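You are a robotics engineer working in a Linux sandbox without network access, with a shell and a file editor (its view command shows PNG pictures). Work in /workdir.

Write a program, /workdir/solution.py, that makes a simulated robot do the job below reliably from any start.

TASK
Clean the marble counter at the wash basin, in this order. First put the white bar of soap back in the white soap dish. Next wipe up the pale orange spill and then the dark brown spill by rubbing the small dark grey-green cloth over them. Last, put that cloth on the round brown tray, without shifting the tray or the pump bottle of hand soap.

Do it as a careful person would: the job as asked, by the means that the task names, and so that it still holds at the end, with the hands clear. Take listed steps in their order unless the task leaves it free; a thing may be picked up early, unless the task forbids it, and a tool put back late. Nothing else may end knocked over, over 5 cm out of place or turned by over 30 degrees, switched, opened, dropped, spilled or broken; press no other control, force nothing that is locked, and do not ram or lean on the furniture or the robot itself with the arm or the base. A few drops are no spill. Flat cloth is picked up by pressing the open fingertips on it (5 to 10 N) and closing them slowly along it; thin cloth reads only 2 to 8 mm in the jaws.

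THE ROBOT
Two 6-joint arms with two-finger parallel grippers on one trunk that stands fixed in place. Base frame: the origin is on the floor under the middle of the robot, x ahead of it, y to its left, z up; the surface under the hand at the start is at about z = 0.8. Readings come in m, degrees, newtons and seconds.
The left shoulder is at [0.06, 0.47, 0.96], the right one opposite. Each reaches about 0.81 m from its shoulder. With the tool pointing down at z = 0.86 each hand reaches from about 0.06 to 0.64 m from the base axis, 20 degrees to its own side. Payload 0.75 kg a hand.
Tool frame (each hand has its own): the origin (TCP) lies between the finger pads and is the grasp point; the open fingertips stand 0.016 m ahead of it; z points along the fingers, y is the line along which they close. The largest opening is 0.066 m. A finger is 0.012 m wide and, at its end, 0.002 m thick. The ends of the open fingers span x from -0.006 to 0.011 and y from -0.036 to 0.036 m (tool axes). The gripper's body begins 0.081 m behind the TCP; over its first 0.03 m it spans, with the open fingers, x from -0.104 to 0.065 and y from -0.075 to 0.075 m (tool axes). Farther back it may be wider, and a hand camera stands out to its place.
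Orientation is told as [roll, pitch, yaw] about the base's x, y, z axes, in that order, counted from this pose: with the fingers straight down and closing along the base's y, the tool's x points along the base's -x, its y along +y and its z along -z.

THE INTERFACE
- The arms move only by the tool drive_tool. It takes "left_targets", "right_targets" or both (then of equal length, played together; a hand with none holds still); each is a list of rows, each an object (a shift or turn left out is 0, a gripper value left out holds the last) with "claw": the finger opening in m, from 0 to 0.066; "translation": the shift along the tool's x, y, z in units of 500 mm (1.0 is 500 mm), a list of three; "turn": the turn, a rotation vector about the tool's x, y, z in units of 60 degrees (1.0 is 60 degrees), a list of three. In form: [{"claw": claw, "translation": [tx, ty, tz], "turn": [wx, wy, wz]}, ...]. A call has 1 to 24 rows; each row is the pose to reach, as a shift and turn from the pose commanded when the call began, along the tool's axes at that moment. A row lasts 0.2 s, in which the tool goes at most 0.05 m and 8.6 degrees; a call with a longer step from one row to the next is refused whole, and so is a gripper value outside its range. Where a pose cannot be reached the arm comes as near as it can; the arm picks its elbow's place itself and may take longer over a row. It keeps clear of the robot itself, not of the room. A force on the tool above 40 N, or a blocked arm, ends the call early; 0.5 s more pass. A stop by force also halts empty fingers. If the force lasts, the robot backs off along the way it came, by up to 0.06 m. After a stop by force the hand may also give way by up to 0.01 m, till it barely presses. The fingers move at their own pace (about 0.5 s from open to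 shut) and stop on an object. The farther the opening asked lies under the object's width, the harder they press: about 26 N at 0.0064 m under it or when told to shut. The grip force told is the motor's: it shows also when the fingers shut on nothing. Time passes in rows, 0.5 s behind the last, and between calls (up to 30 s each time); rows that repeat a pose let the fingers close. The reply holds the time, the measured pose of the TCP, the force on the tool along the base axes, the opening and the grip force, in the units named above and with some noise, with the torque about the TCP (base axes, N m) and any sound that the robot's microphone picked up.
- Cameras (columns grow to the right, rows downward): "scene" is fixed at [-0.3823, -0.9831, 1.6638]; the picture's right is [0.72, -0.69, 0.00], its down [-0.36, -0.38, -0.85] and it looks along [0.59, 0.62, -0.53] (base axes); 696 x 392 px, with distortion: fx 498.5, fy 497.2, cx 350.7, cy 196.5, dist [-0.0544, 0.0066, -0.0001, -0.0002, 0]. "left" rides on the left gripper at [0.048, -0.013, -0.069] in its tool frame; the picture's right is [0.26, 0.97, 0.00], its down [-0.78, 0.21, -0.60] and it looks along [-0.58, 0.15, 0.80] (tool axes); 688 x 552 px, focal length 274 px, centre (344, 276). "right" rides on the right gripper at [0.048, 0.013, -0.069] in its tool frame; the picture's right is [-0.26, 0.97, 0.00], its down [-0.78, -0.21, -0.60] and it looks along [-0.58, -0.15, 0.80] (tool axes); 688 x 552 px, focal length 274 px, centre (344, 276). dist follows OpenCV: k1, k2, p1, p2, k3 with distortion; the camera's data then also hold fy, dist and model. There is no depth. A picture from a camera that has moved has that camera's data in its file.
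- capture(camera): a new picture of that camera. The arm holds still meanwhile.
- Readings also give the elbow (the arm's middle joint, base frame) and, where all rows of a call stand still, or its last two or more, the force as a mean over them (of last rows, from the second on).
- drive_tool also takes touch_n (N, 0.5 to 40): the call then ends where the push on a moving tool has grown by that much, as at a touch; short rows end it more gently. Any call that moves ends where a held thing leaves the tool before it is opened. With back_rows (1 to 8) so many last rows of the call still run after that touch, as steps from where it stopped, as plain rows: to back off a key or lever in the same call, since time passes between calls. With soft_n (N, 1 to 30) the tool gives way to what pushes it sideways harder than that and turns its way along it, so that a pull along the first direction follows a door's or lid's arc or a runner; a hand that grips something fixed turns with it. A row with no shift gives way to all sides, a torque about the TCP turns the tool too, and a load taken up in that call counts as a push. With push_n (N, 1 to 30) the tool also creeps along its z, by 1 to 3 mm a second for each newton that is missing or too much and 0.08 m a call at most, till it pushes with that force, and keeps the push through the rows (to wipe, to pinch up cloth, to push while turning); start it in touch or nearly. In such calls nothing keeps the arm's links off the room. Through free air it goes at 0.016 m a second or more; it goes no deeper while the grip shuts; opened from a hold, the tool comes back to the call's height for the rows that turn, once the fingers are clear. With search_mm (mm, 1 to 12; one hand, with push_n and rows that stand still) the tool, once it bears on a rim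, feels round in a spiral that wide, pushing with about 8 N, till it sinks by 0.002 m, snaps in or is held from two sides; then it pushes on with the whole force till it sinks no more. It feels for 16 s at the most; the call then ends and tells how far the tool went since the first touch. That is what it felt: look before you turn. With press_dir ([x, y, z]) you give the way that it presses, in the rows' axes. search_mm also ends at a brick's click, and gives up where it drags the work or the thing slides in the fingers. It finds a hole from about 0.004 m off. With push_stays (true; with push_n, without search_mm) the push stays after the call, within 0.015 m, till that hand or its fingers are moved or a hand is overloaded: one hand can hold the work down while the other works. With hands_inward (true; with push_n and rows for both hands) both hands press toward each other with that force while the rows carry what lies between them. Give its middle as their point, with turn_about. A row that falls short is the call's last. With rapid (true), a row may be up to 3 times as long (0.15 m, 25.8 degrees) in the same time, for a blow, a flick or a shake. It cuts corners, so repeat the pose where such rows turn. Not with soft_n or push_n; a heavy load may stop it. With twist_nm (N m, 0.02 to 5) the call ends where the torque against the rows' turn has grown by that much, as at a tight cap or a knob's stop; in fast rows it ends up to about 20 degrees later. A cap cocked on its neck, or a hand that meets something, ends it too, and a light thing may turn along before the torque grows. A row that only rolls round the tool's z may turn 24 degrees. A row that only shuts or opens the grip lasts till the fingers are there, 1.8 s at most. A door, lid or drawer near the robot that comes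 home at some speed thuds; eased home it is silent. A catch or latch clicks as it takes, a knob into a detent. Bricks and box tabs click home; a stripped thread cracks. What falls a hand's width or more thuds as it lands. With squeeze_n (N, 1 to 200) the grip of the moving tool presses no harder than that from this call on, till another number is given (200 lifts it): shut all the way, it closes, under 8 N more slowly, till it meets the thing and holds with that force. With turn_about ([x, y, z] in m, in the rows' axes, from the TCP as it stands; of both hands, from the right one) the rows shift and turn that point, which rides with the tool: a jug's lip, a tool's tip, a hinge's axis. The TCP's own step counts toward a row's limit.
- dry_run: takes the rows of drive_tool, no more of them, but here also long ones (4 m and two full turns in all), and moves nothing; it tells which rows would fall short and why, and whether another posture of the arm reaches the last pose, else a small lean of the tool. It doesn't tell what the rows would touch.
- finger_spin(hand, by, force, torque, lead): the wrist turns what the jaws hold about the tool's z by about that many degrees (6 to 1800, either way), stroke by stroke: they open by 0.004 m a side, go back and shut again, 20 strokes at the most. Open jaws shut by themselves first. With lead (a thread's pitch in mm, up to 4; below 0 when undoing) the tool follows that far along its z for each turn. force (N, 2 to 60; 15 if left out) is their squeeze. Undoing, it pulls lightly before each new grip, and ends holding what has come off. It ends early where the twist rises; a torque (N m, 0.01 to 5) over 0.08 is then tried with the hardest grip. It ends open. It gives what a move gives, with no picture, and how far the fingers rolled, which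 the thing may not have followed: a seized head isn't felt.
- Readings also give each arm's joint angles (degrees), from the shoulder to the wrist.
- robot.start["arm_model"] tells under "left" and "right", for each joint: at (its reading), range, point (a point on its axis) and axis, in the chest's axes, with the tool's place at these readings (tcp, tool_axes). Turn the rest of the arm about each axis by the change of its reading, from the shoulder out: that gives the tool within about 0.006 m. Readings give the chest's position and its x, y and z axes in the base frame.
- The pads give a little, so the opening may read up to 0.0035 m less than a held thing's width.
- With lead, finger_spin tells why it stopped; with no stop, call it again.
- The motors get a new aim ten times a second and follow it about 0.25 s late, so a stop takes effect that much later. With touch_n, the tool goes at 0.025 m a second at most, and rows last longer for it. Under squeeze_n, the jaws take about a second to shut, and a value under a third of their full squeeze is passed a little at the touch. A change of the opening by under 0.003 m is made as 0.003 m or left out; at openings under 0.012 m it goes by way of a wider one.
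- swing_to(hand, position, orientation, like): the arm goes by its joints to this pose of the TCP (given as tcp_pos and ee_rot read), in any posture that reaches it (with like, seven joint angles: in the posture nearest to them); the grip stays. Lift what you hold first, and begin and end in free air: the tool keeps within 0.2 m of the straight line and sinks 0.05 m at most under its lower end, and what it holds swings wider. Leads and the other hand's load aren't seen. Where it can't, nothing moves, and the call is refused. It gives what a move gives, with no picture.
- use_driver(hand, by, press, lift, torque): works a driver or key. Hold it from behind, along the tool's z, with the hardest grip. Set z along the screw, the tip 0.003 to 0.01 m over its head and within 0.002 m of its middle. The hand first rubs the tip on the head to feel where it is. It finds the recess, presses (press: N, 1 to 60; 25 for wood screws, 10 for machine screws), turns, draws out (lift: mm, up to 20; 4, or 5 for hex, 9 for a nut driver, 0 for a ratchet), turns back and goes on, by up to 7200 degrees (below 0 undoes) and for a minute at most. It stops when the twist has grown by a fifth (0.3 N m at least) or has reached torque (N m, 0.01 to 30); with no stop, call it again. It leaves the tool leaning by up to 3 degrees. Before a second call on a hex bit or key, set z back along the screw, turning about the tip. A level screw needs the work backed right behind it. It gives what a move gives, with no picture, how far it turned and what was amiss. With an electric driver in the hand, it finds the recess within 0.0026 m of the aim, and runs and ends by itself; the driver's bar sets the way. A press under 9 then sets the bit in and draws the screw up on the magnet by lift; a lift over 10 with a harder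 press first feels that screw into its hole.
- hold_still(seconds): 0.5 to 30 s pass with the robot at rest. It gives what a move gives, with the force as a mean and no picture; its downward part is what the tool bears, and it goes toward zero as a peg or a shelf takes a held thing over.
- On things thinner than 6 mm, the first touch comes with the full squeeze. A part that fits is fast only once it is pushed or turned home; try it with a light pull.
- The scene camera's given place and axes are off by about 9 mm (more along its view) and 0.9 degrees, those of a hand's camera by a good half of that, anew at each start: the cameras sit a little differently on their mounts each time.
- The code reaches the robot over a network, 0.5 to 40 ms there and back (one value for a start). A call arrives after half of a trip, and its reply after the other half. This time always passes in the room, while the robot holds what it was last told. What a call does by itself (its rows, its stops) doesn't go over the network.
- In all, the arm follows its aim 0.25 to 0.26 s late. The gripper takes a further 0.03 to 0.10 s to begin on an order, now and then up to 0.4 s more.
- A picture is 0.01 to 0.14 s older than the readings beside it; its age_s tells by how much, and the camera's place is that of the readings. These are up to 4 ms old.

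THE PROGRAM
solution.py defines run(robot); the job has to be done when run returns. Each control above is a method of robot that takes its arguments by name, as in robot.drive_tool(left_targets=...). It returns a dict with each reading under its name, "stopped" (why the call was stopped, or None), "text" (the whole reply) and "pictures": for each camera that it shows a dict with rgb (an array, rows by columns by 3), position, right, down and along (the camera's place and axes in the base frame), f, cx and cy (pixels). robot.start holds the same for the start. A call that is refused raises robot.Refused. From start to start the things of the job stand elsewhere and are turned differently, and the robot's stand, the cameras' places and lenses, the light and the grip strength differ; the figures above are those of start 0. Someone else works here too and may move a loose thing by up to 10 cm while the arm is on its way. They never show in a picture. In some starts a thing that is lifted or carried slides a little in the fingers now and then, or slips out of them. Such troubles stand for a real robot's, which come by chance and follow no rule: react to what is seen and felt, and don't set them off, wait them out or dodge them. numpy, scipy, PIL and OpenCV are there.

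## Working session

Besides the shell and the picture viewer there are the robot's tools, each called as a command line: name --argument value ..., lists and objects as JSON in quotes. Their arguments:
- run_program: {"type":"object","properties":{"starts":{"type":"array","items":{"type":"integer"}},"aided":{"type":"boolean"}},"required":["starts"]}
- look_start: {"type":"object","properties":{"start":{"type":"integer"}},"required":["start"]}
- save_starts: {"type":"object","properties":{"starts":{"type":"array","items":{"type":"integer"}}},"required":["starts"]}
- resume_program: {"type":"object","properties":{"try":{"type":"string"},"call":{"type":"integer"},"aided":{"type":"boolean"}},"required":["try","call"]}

Start 0 reads:
time: 0.0
left_tcp_pos: [0.2859, 0.0494, 1.0415]
left_ee_rot: [0.7, 0.3, -0.1]
left_contact_force: [-0.4, -0.4, 0.5]
left_moment: [0.05, 0.03, -0.05]
left_grip_width: 0.066
left_grip_force: 0.1
left_joint angles: [61.8, 25.3, 0.0, 57.9, 0.0, 97.6, 61.6]
left_elbow: [0.1458, 0.3099, 1.206]
right_tcp_pos: [0.4138, -0.3372, 1.0162]
right_ee_rot: [-0.1, 0.5, 0.1]
right_contact_force: [0.7, 1.0, 0.9]
right_moment: [0.02, -0.02, -0.02]
right_grip_width: 0.066
right_grip_force: 0.0
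right_joint angles: [20.5, 4.4, 0.0, 93.0, 0.1, 83.2, 20.4]
right_elbow: [0.137, -0.4413, 1.2549]
chest position: [0.0001, -0.0001, 0.9599]
chest axes: [[1.0, 0.0, 0.0], [0.0, 1.0, 0.0], [0.0, 0.0, 1.0]]
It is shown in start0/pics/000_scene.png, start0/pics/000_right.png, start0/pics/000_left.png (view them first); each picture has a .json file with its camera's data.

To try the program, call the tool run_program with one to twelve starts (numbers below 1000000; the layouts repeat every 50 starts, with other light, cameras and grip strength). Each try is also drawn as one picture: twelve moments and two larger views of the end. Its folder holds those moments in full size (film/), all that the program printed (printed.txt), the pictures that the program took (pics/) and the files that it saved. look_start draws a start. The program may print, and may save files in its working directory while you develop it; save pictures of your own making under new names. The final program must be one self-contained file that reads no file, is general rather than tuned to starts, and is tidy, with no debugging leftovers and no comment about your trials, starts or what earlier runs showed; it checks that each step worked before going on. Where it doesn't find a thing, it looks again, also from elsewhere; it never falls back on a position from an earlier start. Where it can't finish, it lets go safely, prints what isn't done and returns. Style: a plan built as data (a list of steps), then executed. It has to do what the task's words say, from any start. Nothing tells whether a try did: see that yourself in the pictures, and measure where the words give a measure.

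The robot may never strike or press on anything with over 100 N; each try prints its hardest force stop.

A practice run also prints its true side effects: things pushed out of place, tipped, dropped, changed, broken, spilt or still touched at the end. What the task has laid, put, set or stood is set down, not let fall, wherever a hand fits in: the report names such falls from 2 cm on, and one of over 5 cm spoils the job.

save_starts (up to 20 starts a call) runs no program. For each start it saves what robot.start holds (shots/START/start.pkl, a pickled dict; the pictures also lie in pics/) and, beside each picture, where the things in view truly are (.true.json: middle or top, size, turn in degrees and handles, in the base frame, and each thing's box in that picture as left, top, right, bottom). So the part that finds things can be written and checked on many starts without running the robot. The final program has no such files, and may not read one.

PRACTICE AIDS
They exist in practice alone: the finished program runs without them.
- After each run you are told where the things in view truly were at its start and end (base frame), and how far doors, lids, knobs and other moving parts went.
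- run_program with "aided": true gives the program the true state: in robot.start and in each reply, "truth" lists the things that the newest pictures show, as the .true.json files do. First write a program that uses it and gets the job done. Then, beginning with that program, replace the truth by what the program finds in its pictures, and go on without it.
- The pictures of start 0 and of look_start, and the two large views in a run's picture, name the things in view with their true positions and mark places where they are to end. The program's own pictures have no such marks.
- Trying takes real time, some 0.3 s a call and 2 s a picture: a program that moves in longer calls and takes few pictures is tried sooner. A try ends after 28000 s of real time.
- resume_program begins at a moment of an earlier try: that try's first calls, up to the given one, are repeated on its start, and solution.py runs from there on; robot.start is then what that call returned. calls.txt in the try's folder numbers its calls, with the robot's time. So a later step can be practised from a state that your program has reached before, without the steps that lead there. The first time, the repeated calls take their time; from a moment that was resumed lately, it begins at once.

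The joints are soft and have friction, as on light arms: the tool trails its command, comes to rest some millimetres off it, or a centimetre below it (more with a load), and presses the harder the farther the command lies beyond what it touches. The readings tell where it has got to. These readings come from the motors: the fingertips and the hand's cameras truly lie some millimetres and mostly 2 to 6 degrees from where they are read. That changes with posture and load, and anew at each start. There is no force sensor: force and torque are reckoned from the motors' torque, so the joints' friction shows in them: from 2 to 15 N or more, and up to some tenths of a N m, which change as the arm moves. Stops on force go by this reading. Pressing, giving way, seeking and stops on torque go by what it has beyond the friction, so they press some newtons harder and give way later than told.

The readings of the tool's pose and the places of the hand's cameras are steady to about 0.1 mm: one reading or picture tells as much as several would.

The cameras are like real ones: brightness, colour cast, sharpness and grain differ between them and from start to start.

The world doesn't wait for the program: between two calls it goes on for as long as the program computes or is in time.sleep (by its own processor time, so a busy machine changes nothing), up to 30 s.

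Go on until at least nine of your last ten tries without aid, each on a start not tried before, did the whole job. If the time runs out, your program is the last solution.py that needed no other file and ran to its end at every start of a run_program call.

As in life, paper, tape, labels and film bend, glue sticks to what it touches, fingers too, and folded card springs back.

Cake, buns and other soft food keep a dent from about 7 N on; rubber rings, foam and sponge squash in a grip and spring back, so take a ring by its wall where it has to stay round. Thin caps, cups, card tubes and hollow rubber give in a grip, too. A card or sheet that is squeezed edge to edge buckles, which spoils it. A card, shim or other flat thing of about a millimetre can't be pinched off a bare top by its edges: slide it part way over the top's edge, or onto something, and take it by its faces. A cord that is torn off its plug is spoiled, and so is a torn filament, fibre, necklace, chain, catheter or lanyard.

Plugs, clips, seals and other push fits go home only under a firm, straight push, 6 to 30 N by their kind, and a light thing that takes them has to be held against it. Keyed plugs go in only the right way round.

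```bash
cd /workdir; ls -laR . | head -50; cat start0/pics/*.json; nproc; free -g; python3 -c "import cv2, scipy, numpy; print(cv2.__version__, scipy.__version__, numpy.__version__)"; python3 --version
```

```text
.:
total 16
drwxr-xr-x  4 agent agent 4096 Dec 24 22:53 .
drwxr-xr-x 22 root  root  4096 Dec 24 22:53 ..
drwxr-xr-x  2 agent agent 4096 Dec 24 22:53 pics
drwxr-xr-x  3 agent agent 4096 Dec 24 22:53 start0

./pics:
total 8
drwxr-xr-x 2 agent agent 4096 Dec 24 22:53 .
drwxr-xr-x 4 agent agent 4096 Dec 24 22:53 ..

./start0:
total 12
drwxr-xr-x 3 agent agent 4096 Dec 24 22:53 .
drwxr-xr-x 4 agent agent 4096 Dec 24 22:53 ..
drwxr-xr-x 2 agent agent 4096 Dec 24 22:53 pics

./start0/pics:
total 1284
drwxr-xr-x 2 agent agent   4096 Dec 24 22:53 .
drwxr-xr-x 3 agent agent   4096 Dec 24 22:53 ..
-rw-r--r-- 1 agent agent    198 Jan  1  1970 000_left.json
-rw-r--r-- 1 agent agent 398576 Jan  1  1970 000_left.png
-rw-r--r-- 1 agent agent    199 Jan  1  1970 000_right.json
-rw-r--r-- 1 agent agent 526827 Jan  1  1970 000_right.png
-rw-r--r-- 1 agent agent    279 Jan  1  1970 000_scene.json
-rw-r--r-- 1 agent agent 363659 Jan  1  1970 000_scene.png
{"position": [0.2385, 0.0354, 1.1101], "right": [-0.2554, 0.9668, 0.0132], "down": [0.7781, 0.1974, 0.5963], "along": [0.5739, 0.1625, -0.8026], "f": 273.6, "cx": 344.0, "cy": 276.0, "age_s": 0.037}{"position": [0.3667, -0.324, 1.087], "right": [0.2534, 0.9673, -0.0029], "down": [0.7806, -0.2028, 0.5912], "along": [0.5714, -0.1521, -0.8065], "f": 273.6, "cx": 344.0, "cy": 276.0, "age_s": 0.038}{"position": [-0.3823, -0.9831, 1.6638], "right": [0.7245, -0.6893, 0.0], "down": [-0.3625, -0.381, -0.8506], "along": [0.5863, 0.6162, -0.5259], "f": 498.5, "cx": 350.7, "cy": 196.5, "fy": 497.2, "dist": [-0.0544, 0.0066, -0.0001, -0.0002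, 0], "model": "radial", "age_s": 0.101}2
               total        used        free      shared  buff/cache   available
Mem:               3           0           3           0           0           3
Swap:              0           0           0
4.12.0 1.16.1 2.3.5
Python 3.13.15
```

View /workdir/start0/pics/000_scene.png

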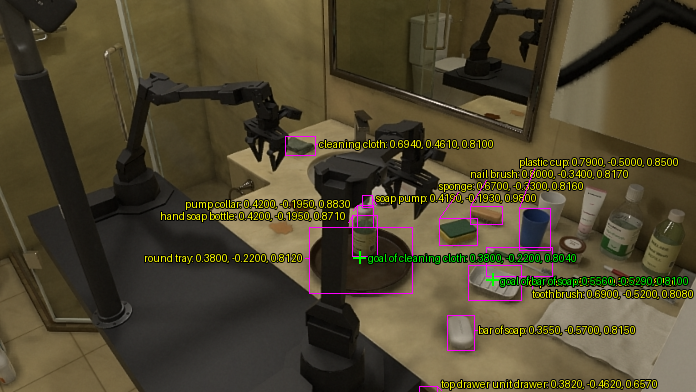

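View /workdir/start0/pics/000_right.png

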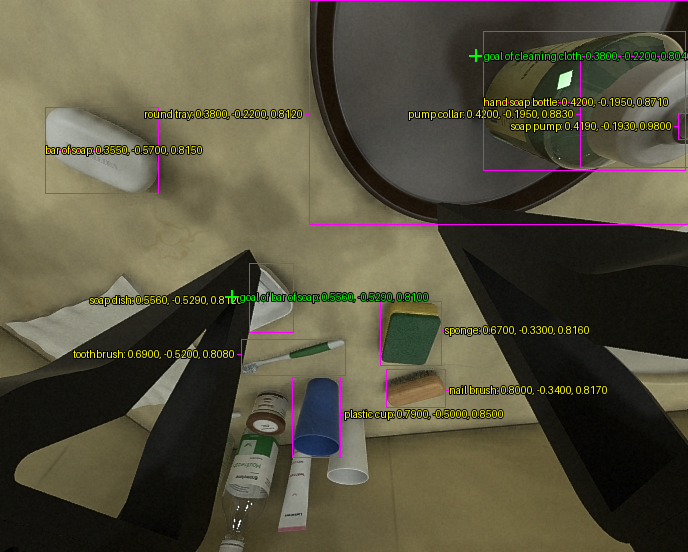

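View /workdir/start0/pics/000_left.png

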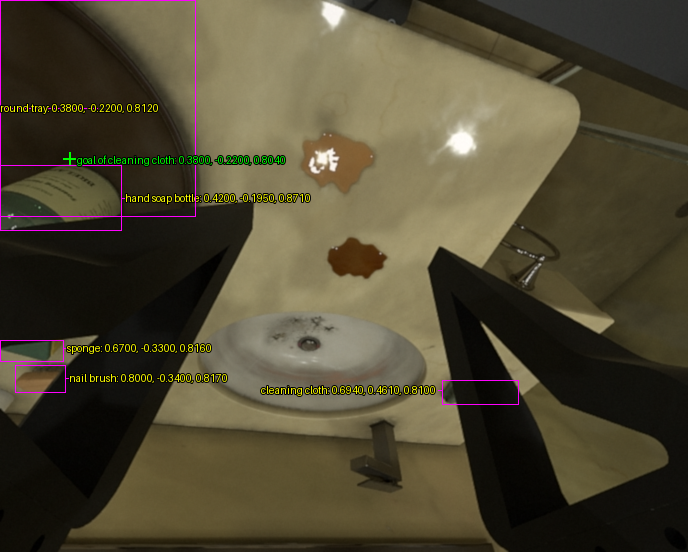

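save_starts --starts '[0,1,2,3,4,5,6,7,8,9,10,11,12,13,14,15,16,17,18,19]'

```text
shots/0: start.pkl, pics/000_scene.true.json, pics/000_right.true.json, pics/000_left.true.json
shots/1: start.pkl, pics/000_scene.true.json, pics/000_right.true.json, pics/000_left.true.json
shots/2: start.pkl, pics/000_scene.true.json, pics/000_right.true.json, pics/000_left.true.json
shots/3: start.pkl, pics/000_scene.true.json, pics/000_right.true.json, pics/000_left.true.json
shots/4: start.pkl, pics/000_scene.true.json, pics/000_right.true.json, pics/000_left.true.json
shots/5: start.pkl, pics/000_scene.true.json, pics/000_right.true.json, pics/000_left.true.json
shots/6: start.pkl, pics/000_scene.true.json, pics/000_right.true.json, pics/000_left.true.json
shots/7: start.pkl, pics/000_scene.true.json, pics/000_right.true.json, pics/000_left.true.json
shots/8: start.pkl, pics/000_scene.true.json, pics/000_right.true.json, pics/000_left.true.json
shots/9: start.pkl, pics/000_scene.true.json, pics/000_right.true.json, pics/000_left.true.json
shots/10: start.pkl, pics/000_scene.true.json, pics/000_right.true.json, pics/000_left.true.json
shots/11: start.pkl, pics/000_scene.true.json, pics/000_right.true.json, pics/000_left.true.json
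shots/12: start.pkl, pics/000_scene.true.json, pics/000_right.true.json, pics/000_left.true.json
shots/13: start.pkl, pics/000_scene.true.json, pics/000_right.true.json, pics/000_left.true.json
shots/14: start.pkl, pics/000_scene.true.json, pics/000_right.true.json, pics/000_left.true.json
shots/15: start.pkl, pics/000_scene.true.json, pics/000_right.true.json, pics/000_left.true.json
shots/16: start.pkl, pics/000_scene.true.json, pics/000_right.true.json, pics/000_left.true.json
shots/17: start.pkl, pics/000_scene.true.json, pics/000_right.true.json, pics/000_left.true.json
shots/18: start.pkl, pics/000_scene.true.json, pics/000_right.true.json, pics/000_left.true.json
shots/19: start.pkl, pics/000_scene.true.json, pics/000_right.true.json, pics/000_left.true.json
```

```bash
cd /workdir; ls -R shots | head -40; cat shots/0/pics/*.true.json
```

```text
shots:
0
1
10
11
12
13
14
15
16
17
18
19
2
3
4
5
6
7
8
9

shots/0:
pics
start.pkl

shots/0/pics:
000_left.json
000_left.png
000_left.true.json
000_right.json
000_right.png
000_right.true.json
000_scene.json
000_scene.png
000_scene.true.json

shots/1:
pics
start.pkl
{"time_s": 0.0, "things": [{"name": "bar of soap", "centre": [0.355, -0.57, 0.815], "size": [0.087, 0.057, 0.03], "yaw": 46.0, "tilt": 0, "foot_top_z": [0.8, 0.83]}, {"name": "soap dish", "top": [0.556, -0.529, 0.81], "size": [0.091, 0.056], "yaw": -75.0}, {"name": "cleaning cloth", "centre": [0.694, 0.461, 0.81], "corners": [[0.738, 0.404, 0.809], [0.727, 0.53, 0.814], [0.648, 0.525, 0.822], [0.664, 0.397, 0.806]], "top_z": 0.829, "own_corners": [[0.642, 0.517, 0.818], [0.648, 0.525, 0.822], [0.726, 0.52, 0.803], [0.723, 0.514, 0.801]], "lies_open": 0.18, "box": [442, 380, 518, 404]}, {"name": "round tray", "top": [0.38, -0.22, 0.804], "size": [0.17, 0.17],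 "yaw": -90.0}, {"name": "soap pump", "centre": [0.419, -0.193, 0.98], "handles": [[0.42, -0.195, 0.997]], "moves": "slides", "axis": [0.0, 0.0, -1.0], "now": -0.0, "shut_open": [0.0, 0.012]}, {"name": "pump collar", "centre": [0.42, -0.195, 0.883], "size": [0.043, 0.043, 0.141], "yaw": -90.0, "tilt": 0, "foot_top_z": [0.812, 0.953]}, {"name": "hand soap bottle", "centre": [0.42, -0.195, 0.871], "size": [0.065, 0.065, 0.135], "yaw": -90.0, "tilt": 0, "foot_top_z": [0.804, 0.939], "box": [0, 165, 121, 230]}, {"name": "round tray", "centre": [0.38, -0.22, 0.812], "size": [0.278, 0.278, 0.024], "yaw": -90.0, "tilt": 0, "foot_top_z": [0.8, 0.824], "box": [0, 0, 195, 216]}, {"name": "soap dish", "centre": [0.556, -0.529, 0.812], "size": [0.125, 0.09, 0.024], "yaw": -75.0, "tilt": 0, "foot_top_z": [0.8, 0.824]}, {"name": "sponge", "centre": [0.67, -0.33, 0.816], "corners": [[0.722, -0.317, 0.803], [0.638, -0.287, 0.803], [0.618, -0.343, 0.803], [0.702, -0.374, 0.817]], "top_z": 0.832, "box": [0, 340, 63, 361]}, {"name": "top drawer unit drawer", "centre": [0.382, -0.462, 0.657], "handles": [[0.213, -0.462, 0.673]], "moves": "slides", "axis": [-1.0, 0.0, 0.0], "now": 0.0, "shut_open": [0.0, 0.333]}, {"name": "toothbrush", "centre": [0.69, -0.52, 0.808], "size": [0.19, 0.015, 0.017], "yaw": -82.0, "tilt": 0, "foot_top_z": [0.8, 0.817], "handles": [[0.685, -0.482, 0.804]]}, {"name": "nail brush", "centre": [0.8, -0.34, 0.817], "size": [0.095, 0.036, 0.034], "yaw": -75.0, "tilt": 0, "foot_top_z": [0.8, 0.834], "box": [15, 365, 65, 392]}, {"name": "plastic cup", "centre": [0.79, -0.5, 0.85], "size": [0.074, 0.072, 0.1], "yaw": -90.0, "tilt": 0, "foot_top_z": [0.8, 0.9]}]}{"time_s": 0.0, "things": [{"name": "bar of soap", "centre": [0.355, -0.57, 0.815], "size": [0.087, 0.057, 0.03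], "yaw": 46.0, "tilt": 0, "foot_top_z": [0.8, 0.83], "box": [45, 107, 158, 193]}, {"name": "soap dish", "top": [0.556, -0.529, 0.81], "size": [0.091, 0.056], "yaw": -75.0}, {"name": "cleaning cloth", "centre": [0.694, 0.461, 0.81], "corners": [[0.738, 0.404, 0.809], [0.727, 0.53, 0.814], [0.648, 0.525, 0.822], [0.664, 0.397, 0.806]], "top_z": 0.829, "own_corners": [[0.642, 0.517, 0.818], [0.648, 0.525, 0.822], [0.726, 0.52, 0.803], [0.723, 0.514, 0.801]], "lies_open": 0.18}, {"name": "round tray", "top": [0.38, -0.22, 0.804], "size": [0.17, 0.17], "yaw": -90.0}, {"name": "soap pump", "centre": [0.419, -0.193, 0.98], "handles": [[0.42, -0.195, 0.997]], "moves": "slides", "axis": [0.0, 0.0, -1.0], "now": -0.0, "shut_open": [0.0, 0.012], "box": [678, 113, 688, 139]}, {"name": "pump collar", "centre": [0.42, -0.195, 0.883], "size": [0.043, 0.043, 0.141], "yaw": -90.0, "tilt": 0, "foot_top_z": [0.812, 0.953], "box": [580, 56, 688, 167]}, {"name": "hand soap bottle", "centre": [0.42, -0.195, 0.871], "size": [0.065, 0.065, 0.135], "yaw": -90.0, "tilt": 0, "foot_top_z": [0.804, 0.939], "box": [483, 31, 685, 170]}, {"name": "round tray", "centre": [0.38, -0.22, 0.812], "size": [0.278, 0.278, 0.024], "yaw": -90.0, "tilt": 0, "foot_top_z": [0.8, 0.824], "box": [309, 0, 688, 224]}, {"name": "soap dish", "centre": [0.556, -0.529, 0.812], "size": [0.125, 0.09, 0.024], "yaw": -75.0, "tilt": 0, "foot_top_z": [0.8, 0.824], "box": [249, 263, 293, 332]}, {"name": "sponge", "centre": [0.67, -0.33, 0.816], "corners": [[0.722, -0.317, 0.803], [0.638, -0.287, 0.803], [0.618, -0.343, 0.803], [0.702, -0.374, 0.817]], "top_z": 0.832, "box": [380, 301, 441, 365]}, {"name": "top drawer unit drawer", "centre": [0.382, -0.462, 0.657], "handles": [[0.213, -0.462, 0.673]], "moves": "slides", "axis": [-1.0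, 0.0, 0.0], "now": 0.0, "shut_open": [0.0, 0.333]}, {"name": "toothbrush", "centre": [0.69, -0.52, 0.808], "size": [0.19, 0.015, 0.017], "yaw": -82.0, "tilt": 0, "foot_top_z": [0.8, 0.817], "handles": [[0.685, -0.482, 0.804]], "box": [241, 339, 345, 375]}, {"name": "nail brush", "centre": [0.8, -0.34, 0.817], "size": [0.095, 0.036, 0.034], "yaw": -75.0, "tilt": 0, "foot_top_z": [0.8, 0.834], "box": [386, 369, 445, 407]}, {"name": "plastic cup", "centre": [0.79, -0.5, 0.85], "size": [0.074, 0.072, 0.1], "yaw": -90.0, "tilt": 0, "foot_top_z": [0.8, 0.9], "box": [292, 377, 340, 457]}]}{"time_s": 0.0, "things": [{"name": "bar of soap", "centre": [0.355, -0.57, 0.815], "size": [0.087, 0.057, 0.03], "yaw": 46.0, "tilt": 0, "foot_top_z": [0.8, 0.83], "box": [447, 315, 474, 350]}, {"name": "soap dish", "top": [0.556, -0.529, 0.81], "size": [0.091, 0.056], "yaw": -75.0}, {"name": "cleaning cloth", "centre": [0.694, 0.461, 0.81], "corners": [[0.738, 0.404, 0.809], [0.727, 0.53, 0.814], [0.648, 0.525, 0.822], [0.664, 0.397, 0.806]], "top_z": 0.829, "own_corners": [[0.642, 0.517, 0.818], [0.648, 0.525, 0.822], [0.726, 0.52, 0.803], [0.723, 0.514, 0.801]], "lies_open": 0.18, "box": [285, 136, 315, 155]}, {"name": "round tray", "top": [0.38, -0.22, 0.804], "size": [0.17, 0.17], "yaw": -90.0}, {"name": "soap pump", "centre": [0.419, -0.193, 0.98], "handles": [[0.42, -0.195, 0.997]], "moves": "slides", "axis": [0.0, 0.0, -1.0], "now": -0.0, "shut_open": [0.0, 0.012], "box": [362, 195, 372, 207]}, {"name": "pump collar", "centre": [0.42, -0.195, 0.883], "size": [0.043, 0.043, 0.141], "yaw": -90.0, "tilt": 0, "foot_top_z": [0.812, 0.953], "box": [357, 205, 373, 227]}, {"name": "hand soap bottle", "centre": [0.42, -0.195, 0.871], "size": [0.065, 0.065, 0.135], "yaw": -90.0, "tilt": 0, "foot_top_z":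 [0.804, 0.939], "box": [352, 215, 377, 256]}, {"name": "round tray", "centre": [0.38, -0.22, 0.812], "size": [0.278, 0.278, 0.024], "yaw": -90.0, "tilt": 0, "foot_top_z": [0.8, 0.824], "box": [309, 227, 412, 293]}, {"name": "soap dish", "centre": [0.556, -0.529, 0.812], "size": [0.125, 0.09, 0.024], "yaw": -75.0, "tilt": 0, "foot_top_z": [0.8, 0.824], "box": [468, 265, 521, 300]}, {"name": "sponge", "centre": [0.67, -0.33, 0.816], "corners": [[0.722, -0.317, 0.803], [0.638, -0.287, 0.803], [0.618, -0.343, 0.803], [0.702, -0.374, 0.817]], "top_z": 0.832, "box": [439, 218, 477, 245]}, {"name": "top drawer unit drawer", "centre": [0.382, -0.462, 0.657], "handles": [[0.213, -0.462, 0.673]], "moves": "slides", "axis": [-1.0, 0.0, 0.0], "now": 0.0, "shut_open": [0.0, 0.333], "box": [419, 386, 437, 399]}, {"name": "toothbrush", "centre": [0.69, -0.52, 0.808], "size": [0.19, 0.015, 0.017], "yaw": -82.0, "tilt": 0, "foot_top_z": [0.8, 0.817], "handles": [[0.685, -0.482, 0.804]], "box": [486, 247, 552, 276]}, {"name": "nail brush", "centre": [0.8, -0.34, 0.817], "size": [0.095, 0.036, 0.034], "yaw": -75.0, "tilt": 0, "foot_top_z": [0.8, 0.834], "box": [470, 206, 502, 224]}, {"name": "plastic cup", "centre": [0.79, -0.5, 0.85], "size": [0.074, 0.072, 0.1], "yaw": -90.0, "tilt": 0, "foot_top_z": [0.8, 0.9], "box": [519, 208, 550, 250]}]}
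```

```bash
cd /workdir; cat > /tmp/s.py <<'E'
import pickle, json, numpy as np
d=pickle.load(open('shots/0/start.pkl','rb'))
for k,v in d.items():
    if k=='pictures':
        for c,p in v.items(): print(c,{a:(b.shape if hasattr(b,'shape') and a=='rgb' else b) for a,b in p.items()})
    else: print(k,repr(v))
for s in range(20):
    t=json.load(open(f'shots/{s}/pics/000_scene.true.json'))['things']
    d=pickle.load(open(f'shots/{s}/start.pkl','rb'))
    print('---',s,d['left_tcp_pos'],d['right_tcp_pos'],d['chest position'], d['pictures']['scene']['position'])
    for x in t:
        if x['name'] in('bar of soap','soap dish','round tray','hand soap bottle') and 'centre' in x: print('  ',x['name'],x['centre'],x['size'],x['yaw'])
        if x['name']=='cleaning cloth': print('  ',x['name'],x['centre'],x['corners'],x['top_z'],x['lies_open'])
E
python3 /tmp/s.py
```

```text
stopped None
text 'time: 0.0\nleft_tcp_pos: [0.2859, 0.0494, 1.0415]\nleft_ee_rot: [0.7, 0.3, -0.1]\nleft_contact_force: [-0.4, -0.4, 0.5]\nleft_moment: [0.05, 0.03, -0.05]\nleft_grip_width: 0.066\nleft_grip_force: 0.1\nleft_joint angles: [61.8, 25.3, 0.0, 57.9, 0.0, 97.6, 61.6]\nleft_elbow: [0.1458, 0.3099, 1.206]\nright_tcp_pos: [0.4138, -0.3372, 1.0162]\nright_ee_rot: [-0.1, 0.5, 0.1]\nright_contact_force: [0.7, 1.0, 0.9]\nright_moment: [0.02, -0.02, -0.02]\nright_grip_width: 0.066\nright_grip_force: 0.0\nright_joint angles: [20.5, 4.4, 0.0, 93.0, 0.1, 83.2, 20.4]\nright_elbow: [0.137, -0.4413, 1.2549]\nchest position: [0.0001, -0.0001, 0.9599]\nchest axes: [[1.0, 0.0, 0.0], [0.0, 1.0, 0.0], [0.0, 0.0, 1.0]]'
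time 0.0
left_tcp_pos [0.2859, 0.0494, 1.0415]
left_ee_rot [0.7, 0.3, -0.1]
left_contact_force [-0.4, -0.4, 0.5]
left_moment [0.05, 0.03, -0.05]
left_grip_width 0.066
left_grip_force 0.1
left_joint angles [61.8, 25.3, 0.0, 57.9, 0.0, 97.6, 61.6]
left_elbow [0.1458, 0.3099, 1.206]
right_tcp_pos [0.4138, -0.3372, 1.0162]
right_ee_rot [-0.1, 0.5, 0.1]
right_contact_force [0.7, 1.0, 0.9]
right_moment [0.02, -0.02, -0.02]
right_grip_width 0.066
right_grip_force 0.0
right_joint angles [20.5, 4.4, 0.0, 93.0, 0.1, 83.2, 20.4]
right_elbow [0.137, -0.4413, 1.2549]
chest position [0.0001, -0.0001, 0.9599]
chest axes [[1.0, 0.0, 0.0], [0.0, 1.0, 0.0], [0.0, 0.0, 1.0]]
scene {'position': array([-0.3823, -0.9831,  1.6638]), 'right': array([ 0.7245, -0.6893,  0.    ]), 'down': array([-0.3625, -0.381 , -0.8506]), 'along': array([ 0.5863,  0.6162, -0.5259]), 'f': 498.5, 'cx': 350.7, 'cy': 196.5, 'fy': 497.2, 'dist': array([-0.0544,  0.0066, -0.0001, -0.0002,  0.    ]), 'model': 'radial', 'age_s': 0.101, 'rgb': (392, 696, 3)}
right {'position': array([ 0.3667, -0.324 ,  1.087 ]), 'right': array([ 0.2534,  0.9673, -0.0029]), 'down': array([ 0.7806, -0.2028,  0.5912]), 'along': array([ 0.5714, -0.1521, -0.8065]), 'f': 273.6, 'cx': 344.0, 'cy': 276.0, 'age_s': 0.038, 'rgb': (552, 688, 3)}
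left {'position': array([0.2385, 0.0354, 1.1101]), 'right': array([-0.2554,  0.9668,  0.0132]), 'down': array([0.7781, 0.1974, 0.5963]), 'along': array([ 0.5739,  0.1625, -0.8026]), 'f': 273.6, 'cx': 344.0, 'cy': 276.0, 'age_s': 0.037, 'rgb': (552, 688, 3)}
arm_model {'left': {'at': [61.75, 25.27, 0.0, 57.94, 0.02, 97.56, 61.61], 'range': [[-175.0, 175.0], [-104.0, 70.0], [0.0, 0.0], [2.0, 178.0], [-175.0, 175.0], [-105.0, 126.0], [-175.0, 175.0]], 'point': [[0.06, 0.47, -0.048], [0.06, 0.47, 0.0], [0.06, 0.47, 0.0], [0.1461, 0.3097, 0.2459], [0.2401, 0.1348, 0.2695], [0.2871, 0.0473, 0.2813], [0.2864, 0.0485, 0.1766]], 'axis': [[0.0, 0.0, -1.0], [0.8809, 0.4732, 0.0], [0.0, 0.0, 0.0], [0.8809, 0.4732, 0.0], [-0.4699, 0.8748, -0.1182], [0.881, 0.4732, -0.0004], [0.0067, -0.0117, 0.9999]], 'slides': [False, False, False, False, False, False, False], 'tcp': [0.2858, 0.0496, 0.0816], 'tool_axes': [[-1.0, 0.0017, 0.0059], [0.0018, 0.9999, 0.0117], [-0.0059, 0.0117, -0.9999]]}, 'right': {'at': [20.54, 4.4, 0.0, 93.0, 0.1, 83.18, 20.38], 'range': [[-175.0, 175.0], [-104.0, 70.0], [0.0, 0.0], [2.0, 178.0], [-175.0, 175.0], [-105.0, 126.0], [-175.0, 175.0]], 'point': [[0.06, -0.47, -0.0481], [0.06, -0.47, 0.0], [0.06, -0.47, 0.0], [0.1372, -0.4411, 0.2945], [0.3229, -0.3715, 0.2688], [0.4157, -0.3367, 0.2559], [0.4147, -0.3369, 0.1512]], 'axis': [[0.0, 0.0, 1.0], [-0.3509, 0.9364, 0.0], [0.0, 0.0, 0.0], [-0.3509, 0.9364, 0.0], [0.9286, 0.348, -0.1288], [-0.3507, 0.9365, 0.0018], [-0.0101, -0.0019, -0.9999]], 'slides': [False, False, False, False, False, False, False], 'tcp': [0.4138, -0.3371, 0.0562], 'tool_axes': [[-1.0, -0.0017, 0.0093], [-0.0017, 1.0, -0.0018], [-0.0093, -0.0019, -1.0]]}}
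--- 0 [0.2859, 0.0494, 1.0415] [0.4138, -0.3372, 1.0162] [0.0001, -0.0001, 0.9599] [-0.3823 -0.9831  1.6638]
   bar of soap [0.355, -0.57, 0.815] [0.087, 0.057, 0.03] 46.0
   cleaning cloth [0.694, 0.461, 0.81] [[0.738, 0.404, 0.809], [0.727, 0.53, 0.814], [0.648, 0.525, 0.822], [0.664, 0.397, 0.806]] 0.829 0.18
   hand soap bottle [0.42, -0.195, 0.871] [0.065, 0.065, 0.135] -90.0
   round tray [0.38, -0.22, 0.812] [0.278, 0.278, 0.024] -90.0
   soap dish [0.556, -0.529, 0.812] [0.125, 0.09, 0.024] -75.0
--- 1 [0.3487, 0.0631, 1.0328] [0.3351, -0.2505, 1.1065] [-0.0001, -0.0, 0.96] [ 0.7711 -0.6369  1.7611]
   bar of soap [0.319, -0.542, 0.815] [0.087, 0.057, 0.03] -55.0
   cleaning cloth [0.695, 0.461, 0.81] [[0.738, 0.404, 0.809], [0.727, 0.529, 0.814], [0.648, 0.525, 0.822], [0.664, 0.397, 0.806]] 0.829 0.18
   hand soap bottle [0.42, -0.195, 0.871] [0.065, 0.065, 0.135] -90.0
   round tray [0.38, -0.22, 0.812] [0.278, 0.278, 0.024] -90.0
--- 2 [0.2876, 0.0349, 1.0489] [0.3662, -0.306, 1.1083] [-0.0, -0.0, 0.9599] [ 0.2352 -0.648   1.8054]
   bar of soap [0.257, -0.472, 0.815] [0.087, 0.057, 0.03] -113.0
   cleaning cloth [0.695, 0.461, 0.81] [[0.738, 0.404, 0.809], [0.727, 0.529, 0.814], [0.648, 0.525, 0.822], [0.664, 0.397, 0.806]] 0.829 0.18
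   hand soap bottle [0.42, -0.195, 0.871] [0.065, 0.065, 0.135] -90.0
   round tray [0.38, -0.22, 0.812] [0.278, 0.278, 0.024] -90.0
   soap dish [0.526, -0.501, 0.812] [0.125, 0.09, 0.024] -130.0
--- 3 [0.3353, 0.1131, 1.0425] [0.3859, -0.2351, 1.0499] [0.0001, -0.0, 0.96] [ 0.5334 -0.6954  1.7778]
   bar of soap [0.376, -0.45, 0.815] [0.087, 0.057, 0.03] -153.0
   cleaning cloth [0.744, 0.461, 0.81] [[0.788, 0.404, 0.809], [0.777, 0.53, 0.814], [0.698, 0.525, 0.822], [0.714, 0.397, 0.806]] 0.829 0.18
   hand soap bottle [0.47, -0.195, 0.871] [0.065, 0.065, 0.135] -90.0
   round tray [0.43, -0.22, 0.812] [0.278, 0.278, 0.024] -90.0
   soap dish [0.545, -0.524, 0.812] [0.125, 0.09, 0.024] 84.0
--- 4 [0.2851, 0.0535, 1.0488] [0.3079, -0.1751, 1.0835] [0.0002, 0.0, 0.96] [ 0.7776 -0.5359  1.8113]
   bar of soap [0.428, -0.496, 0.815] [0.087, 0.057, 0.03] -159.0
   cleaning cloth [0.745, 0.461, 0.81] [[0.788, 0.404, 0.809], [0.777, 0.529, 0.814], [0.698, 0.525, 0.822], [0.714, 0.397, 0.806]] 0.829 0.18
   hand soap bottle [0.47, -0.195, 0.871] [0.065, 0.065, 0.135] -90.0
   round tray [0.43, -0.22, 0.812] [0.278, 0.278, 0.024] -90.0
--- 5 [0.3462, 0.0725, 0.9914] [0.4488, -0.3196, 1.0309] [-0.0, -0.0, 0.96] [ 0.1962 -0.7212  1.7601]
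   bar of soap [0.337, -0.558, 0.815] [0.087, 0.057, 0.03] 30.0
   cleaning cloth [0.744, 0.461, 0.81] [[0.788, 0.404, 0.809], [0.777, 0.53, 0.814], [0.698, 0.525, 0.822], [0.714, 0.397, 0.806]] 0.829 0.18
   hand soap bottle [0.47, -0.195, 0.871] [0.065, 0.065, 0.135] -90.0
   round tray [0.43, -0.22, 0.812] [0.278, 0.278, 0.024] -90.0
   soap dish [0.657, -0.472, 0.812] [0.125, 0.09, 0.024] -94.0
--- 6 [0.3508, 0.0482, 0.9902] [0.4086, -0.27, 1.0318] [-0.0, 0.0001, 0.9599] [-0.9139 -0.843   1.8301]
   bar of soap [0.33, -0.469, 0.815] [0.087, 0.057, 0.03] 108.0
   cleaning cloth [0.695, 0.461, 0.81] [[0.738, 0.404, 0.809], [0.727, 0.529, 0.814], [0.648, 0.525, 0.822], [0.664, 0.397, 0.806]] 0.829 0.18
   hand soap bottle [0.42, -0.195, 0.871] [0.065, 0.065, 0.135] -90.0
   round tray [0.38, -0.22, 0.812] [0.278, 0.278, 0.024] -90.0
   soap dish [0.553, -0.482, 0.812] [0.125, 0.09, 0.024] 123.0
--- 7 [0.3532, 0.0252, 0.9908] [0.4187, -0.3075, 1.0615] [-0.0, 0.0001, 0.96] [ 0.1117 -0.7577  1.7444]
   bar of soap [0.416, -0.507, 0.815] [0.087, 0.057, 0.03] 94.0
   cleaning cloth [0.695, 0.411, 0.81] [[0.738, 0.354, 0.809], [0.727, 0.479, 0.814], [0.648, 0.475, 0.822], [0.664, 0.347, 0.806]] 0.829 0.18
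   hand soap bottle [0.42, -0.245, 0.871] [0.065, 0.065, 0.135] -90.0
   round tray [0.38, -0.27, 0.812] [0.278, 0.278, 0.024] -90.0
   soap dish [0.556, -0.608, 0.812] [0.125, 0.09, 0.024] -52.0
--- 8 [0.3525, 0.035, 0.9907] [0.3568, -0.2184, 1.0521] [0.0001, 0.0002, 0.9603] [ 0.7648 -0.6172  1.7722]
   bar of soap [0.36, -0.5, 0.815] [0.087, 0.057, 0.03] -166.0
   cleaning cloth [0.695, 0.461, 0.81] [[0.738, 0.404, 0.809], [0.727, 0.529, 0.814], [0.648, 0.525, 0.822], [0.664, 0.397, 0.806]] 0.829 0.18
   hand soap bottle [0.42, -0.195, 0.871] [0.065, 0.065, 0.135] -90.0
   round tray [0.38, -0.22, 0.812] [0.278, 0.278, 0.024] -90.0
   soap dish [0.539, -0.539, 0.812] [0.125, 0.09, 0.024] 42.0
--- 9 [0.3482, 0.0635, 1.0282] [0.3699, -0.3076, 1.0819] [0.0001, 0.0, 0.9601] [ 0.5788 -0.7378  1.7335]
   bar of soap [0.297, -0.562, 0.815] [0.087, 0.057, 0.03] 39.0
   cleaning cloth [0.695, 0.411, 0.81] [[0.738, 0.354, 0.809], [0.727, 0.479, 0.814], [0.648, 0.475, 0.822], [0.664, 0.347, 0.806]] 0.829 0.18
   hand soap bottle [0.42, -0.245, 0.871] [0.065, 0.065, 0.135] -90.0
   round tray [0.38, -0.27, 0.812] [0.278, 0.278, 0.024] -90.0
   soap dish [0.511, -0.519, 0.812] [0.125, 0.09, 0.024] -142.0
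--- 10 [0.338, 0.1059, 1.0173] [0.2671, -0.113, 1.0806] [-0.0, -0.0001, 0.96] [ 0.0778 -0.7803  1.6182]
   bar of soap [0.395, -0.386, 0.815] [0.087, 0.057, 0.03] -67.0
   cleaning cloth [0.695, 0.511, 0.81] [[0.738, 0.454, 0.809], [0.727, 0.579, 0.814], [0.648, 0.575, 0.822], [0.664, 0.447, 0.806]] 0.829 0.18
   hand soap bottle [0.42, -0.145, 0.871] [0.065, 0.065, 0.135] -90.0
   round tray [0.38, -0.17, 0.812] [0.278, 0.278, 0.024] -90.0
--- 11 [0.3316, 0.1238, 1.0123] [0.3165, -0.1588, 1.0388] [0.0001, 0.0001, 0.9601] [ 0.7567 -0.6779  1.7215]
   bar of soap [0.429, -0.371, 0.815] [0.087, 0.057, 0.03] 16.0
   cleaning cloth [0.745, 0.511, 0.81] [[0.788, 0.454, 0.809], [0.777, 0.579, 0.814], [0.698, 0.575, 0.822], [0.714, 0.447, 0.806]] 0.829 0.18
   hand soap bottle [0.47, -0.145, 0.871] [0.065, 0.065, 0.135] -90.0
   round tray [0.43, -0.17, 0.812] [0.278, 0.278, 0.024] -90.0
--- 12 [0.2864, 0.0465, 1.044] [0.4193, -0.405, 1.0393] [-0.0001, -0.0, 0.9601] [ 0.0959 -0.7735  1.6688]
   bar of soap [0.331, -0.479, 0.815] [0.087, 0.057, 0.03] 172.0
   cleaning cloth [0.695, 0.411, 0.81] [[0.738, 0.354, 0.809], [0.727, 0.479, 0.814], [0.648, 0.475, 0.822], [0.664, 0.347, 0.806]] 0.829 0.18
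   hand soap bottle [0.42, -0.245, 0.871] [0.065, 0.065, 0.135] -90.0
   round tray [0.38, -0.27, 0.812] [0.278, 0.278, 0.024] -90.0
   soap dish [0.513, -0.593, 0.812] [0.125, 0.09, 0.024] -169.0
--- 13 [0.2801, 0.0761, 1.0751] [0.3172, -0.1581, 1.0451] [0.0, -0.0001, 0.96] [ 0.5368 -0.7348  1.6575]
   bar of soap [0.453, -0.418, 0.815] [0.087, 0.057, 0.03] -109.0
   cleaning cloth [0.694, 0.511, 0.81] [[0.738, 0.454, 0.809], [0.727, 0.58, 0.814], [0.648, 0.575, 0.822], [0.664, 0.447, 0.806]] 0.829 0.18
   hand soap bottle [0.42, -0.145, 0.871] [0.065, 0.065, 0.135] -90.0
   round tray [0.38, -0.17, 0.812] [0.278, 0.278, 0.024] -90.0
   soap dish [0.59, -0.404, 0.812] [0.125, 0.09, 0.024] 91.0
--- 14 [0.3416, 0.0933, 1.0264] [0.3993, -0.262, 1.0455] [-0.0, -0.0001, 0.9599] [-0.7591 -1.011   1.9127]
   bar of soap [0.316, -0.479, 0.815] [0.087, 0.057, 0.03] 34.0
   cleaning cloth [0.694, 0.461, 0.81] [[0.738, 0.404, 0.809], [0.727, 0.53, 0.814], [0.648, 0.525, 0.822], [0.664, 0.397, 0.806]] 0.829 0.18
   hand soap bottle [0.42, -0.195, 0.871] [0.065, 0.065, 0.135] -90.0
   round tray [0.38, -0.22, 0.812] [0.278, 0.278, 0.024] -90.0
   soap dish [0.535, -0.517, 0.812] [0.125, 0.09, 0.024] -71.0
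--- 15 [0.2819, 0.0689, 1.0539] [0.2904, -0.2029, 1.1201] [0.0001, -0.0001, 0.9599] [ 0.3429 -0.743   1.7258]
   bar of soap [0.455, -0.517, 0.815] [0.087, 0.057, 0.03] 114.0
   cleaning cloth [0.744, 0.461, 0.81] [[0.788, 0.404, 0.809], [0.777, 0.53, 0.814], [0.698, 0.525, 0.822], [0.714, 0.397, 0.806]] 0.829 0.18
   hand soap bottle [0.47, -0.195, 0.871] [0.065, 0.065, 0.135] -90.0
   round tray [0.43, -0.22, 0.812] [0.278, 0.278, 0.024] -90.0
--- 16 [0.3468, 0.0712, 1.0145] [0.3995, -0.2737, 1.0668] [-0.0001, 0.0002, 0.9599] [ 0.7639 -0.669   1.7549]
   bar of soap [0.362, -0.584, 0.815] [0.087, 0.057, 0.03] -4.0
   cleaning cloth [0.695, 0.461, 0.81] [[0.738, 0.404, 0.809], [0.727, 0.529, 0.814], [0.648, 0.525, 0.822], [0.664, 0.397, 0.806]] 0.829 0.18
   hand soap bottle [0.42, -0.195, 0.871] [0.065, 0.065, 0.135] -90.0
   round tray [0.38, -0.22, 0.812] [0.278, 0.278, 0.024] -90.0
   soap dish [0.55, -0.467, 0.812] [0.125, 0.09, 0.024] -173.0
--- 17 [0.2819, 0.0687, 1.0505] [0.4022, -0.237, 1.0312] [-0.0001, -0.0001, 0.96] [-0.2136 -0.6765  1.5241]
   bar of soap [0.366, -0.488, 0.815] [0.087, 0.057, 0.03] 76.0
   cleaning cloth [0.694, 0.461, 0.81] [[0.738, 0.404, 0.809], [0.727, 0.53, 0.814], [0.648, 0.525, 0.822], [0.664, 0.397, 0.806]] 0.829 0.18
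   hand soap bottle [0.42, -0.195, 0.871] [0.065, 0.065, 0.135] -90.0
   round tray [0.38, -0.22, 0.812] [0.278, 0.278, 0.024] -90.0
   soap dish [0.55, -0.54, 0.812] [0.125, 0.09, 0.024] 108.0
--- 18 [0.3469, 0.0711, 0.9917] [0.4295, -0.365, 1.043] [-0.0001, 0.0001, 0.96] [ 0.5798 -0.3768  1.9786]
   bar of soap [0.433, -0.497, 0.815] [0.087, 0.057, 0.03] -177.0
   cleaning cloth [0.695, 0.461, 0.81] [[0.738, 0.404, 0.809], [0.727, 0.529, 0.814], [0.648, 0.525, 0.822], [0.664, 0.397, 0.806]] 0.829 0.18
   hand soap bottle [0.42, -0.195, 0.871] [0.065, 0.065, 0.135] -90.0
   round tray [0.38, -0.22, 0.812] [0.278, 0.278, 0.024] -90.0
   soap dish [0.599, -0.559, 0.812] [0.125, 0.09, 0.024] 77.0
--- 19 [0.3476, 0.0661, 0.9918] [0.3706, -0.3815, 1.0248] [-0.0, 0.0001, 0.9598] [ 0.5455 -0.7767  1.7591]
   bar of soap [0.409, -0.621, 0.815] [0.087, 0.057, 0.03] -129.0
   cleaning cloth [0.694, 0.411, 0.81] [[0.738, 0.354, 0.809], [0.727, 0.48, 0.814], [0.648, 0.475, 0.822], [0.664, 0.347, 0.806]] 0.829 0.18
   hand soap bottle [0.42, -0.245, 0.871] [0.065, 0.065, 0.135] -90.0
   round tray [0.38, -0.27, 0.812] [0.278, 0.278, 0.024] -90.0
   soap dish [0.573, -0.532, 0.812] [0.125, 0.09, 0.024] -12.0
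```

```bash
cd /workdir; mkdir -p viz; cat > /tmp/m.py <<'E'
import cv2, numpy as np, pickle
for cam in ['scene','left','right']:
  for b in range(0,20,6):
    ims=[]
    for s in range(b,min(b+6,20)):
        d=pickle.load(open(f'shots/{s}/start.pkl','rb'))
        im=d['pictures'][cam]['rgb'][:,:,::-1].copy()
        cv2.putText(im,str(s),(10,30),0,1,(0,255,255),2)
        ims.append(im)
    while len(ims)<6: ims.append(ims[0]*0)
    if cam=='scene':
        M=np.vstack([np.hstack(ims[i:i+2]) for i in (0,2,4)])
    else:
        M=np.vstack([np.hstack(ims[i:i+3]) for i in (0,3)])
    cv2.imwrite(f'viz/{cam}_{b}.png',M)
E
python3 /tmp/m.py
```

```text
(no output)
```

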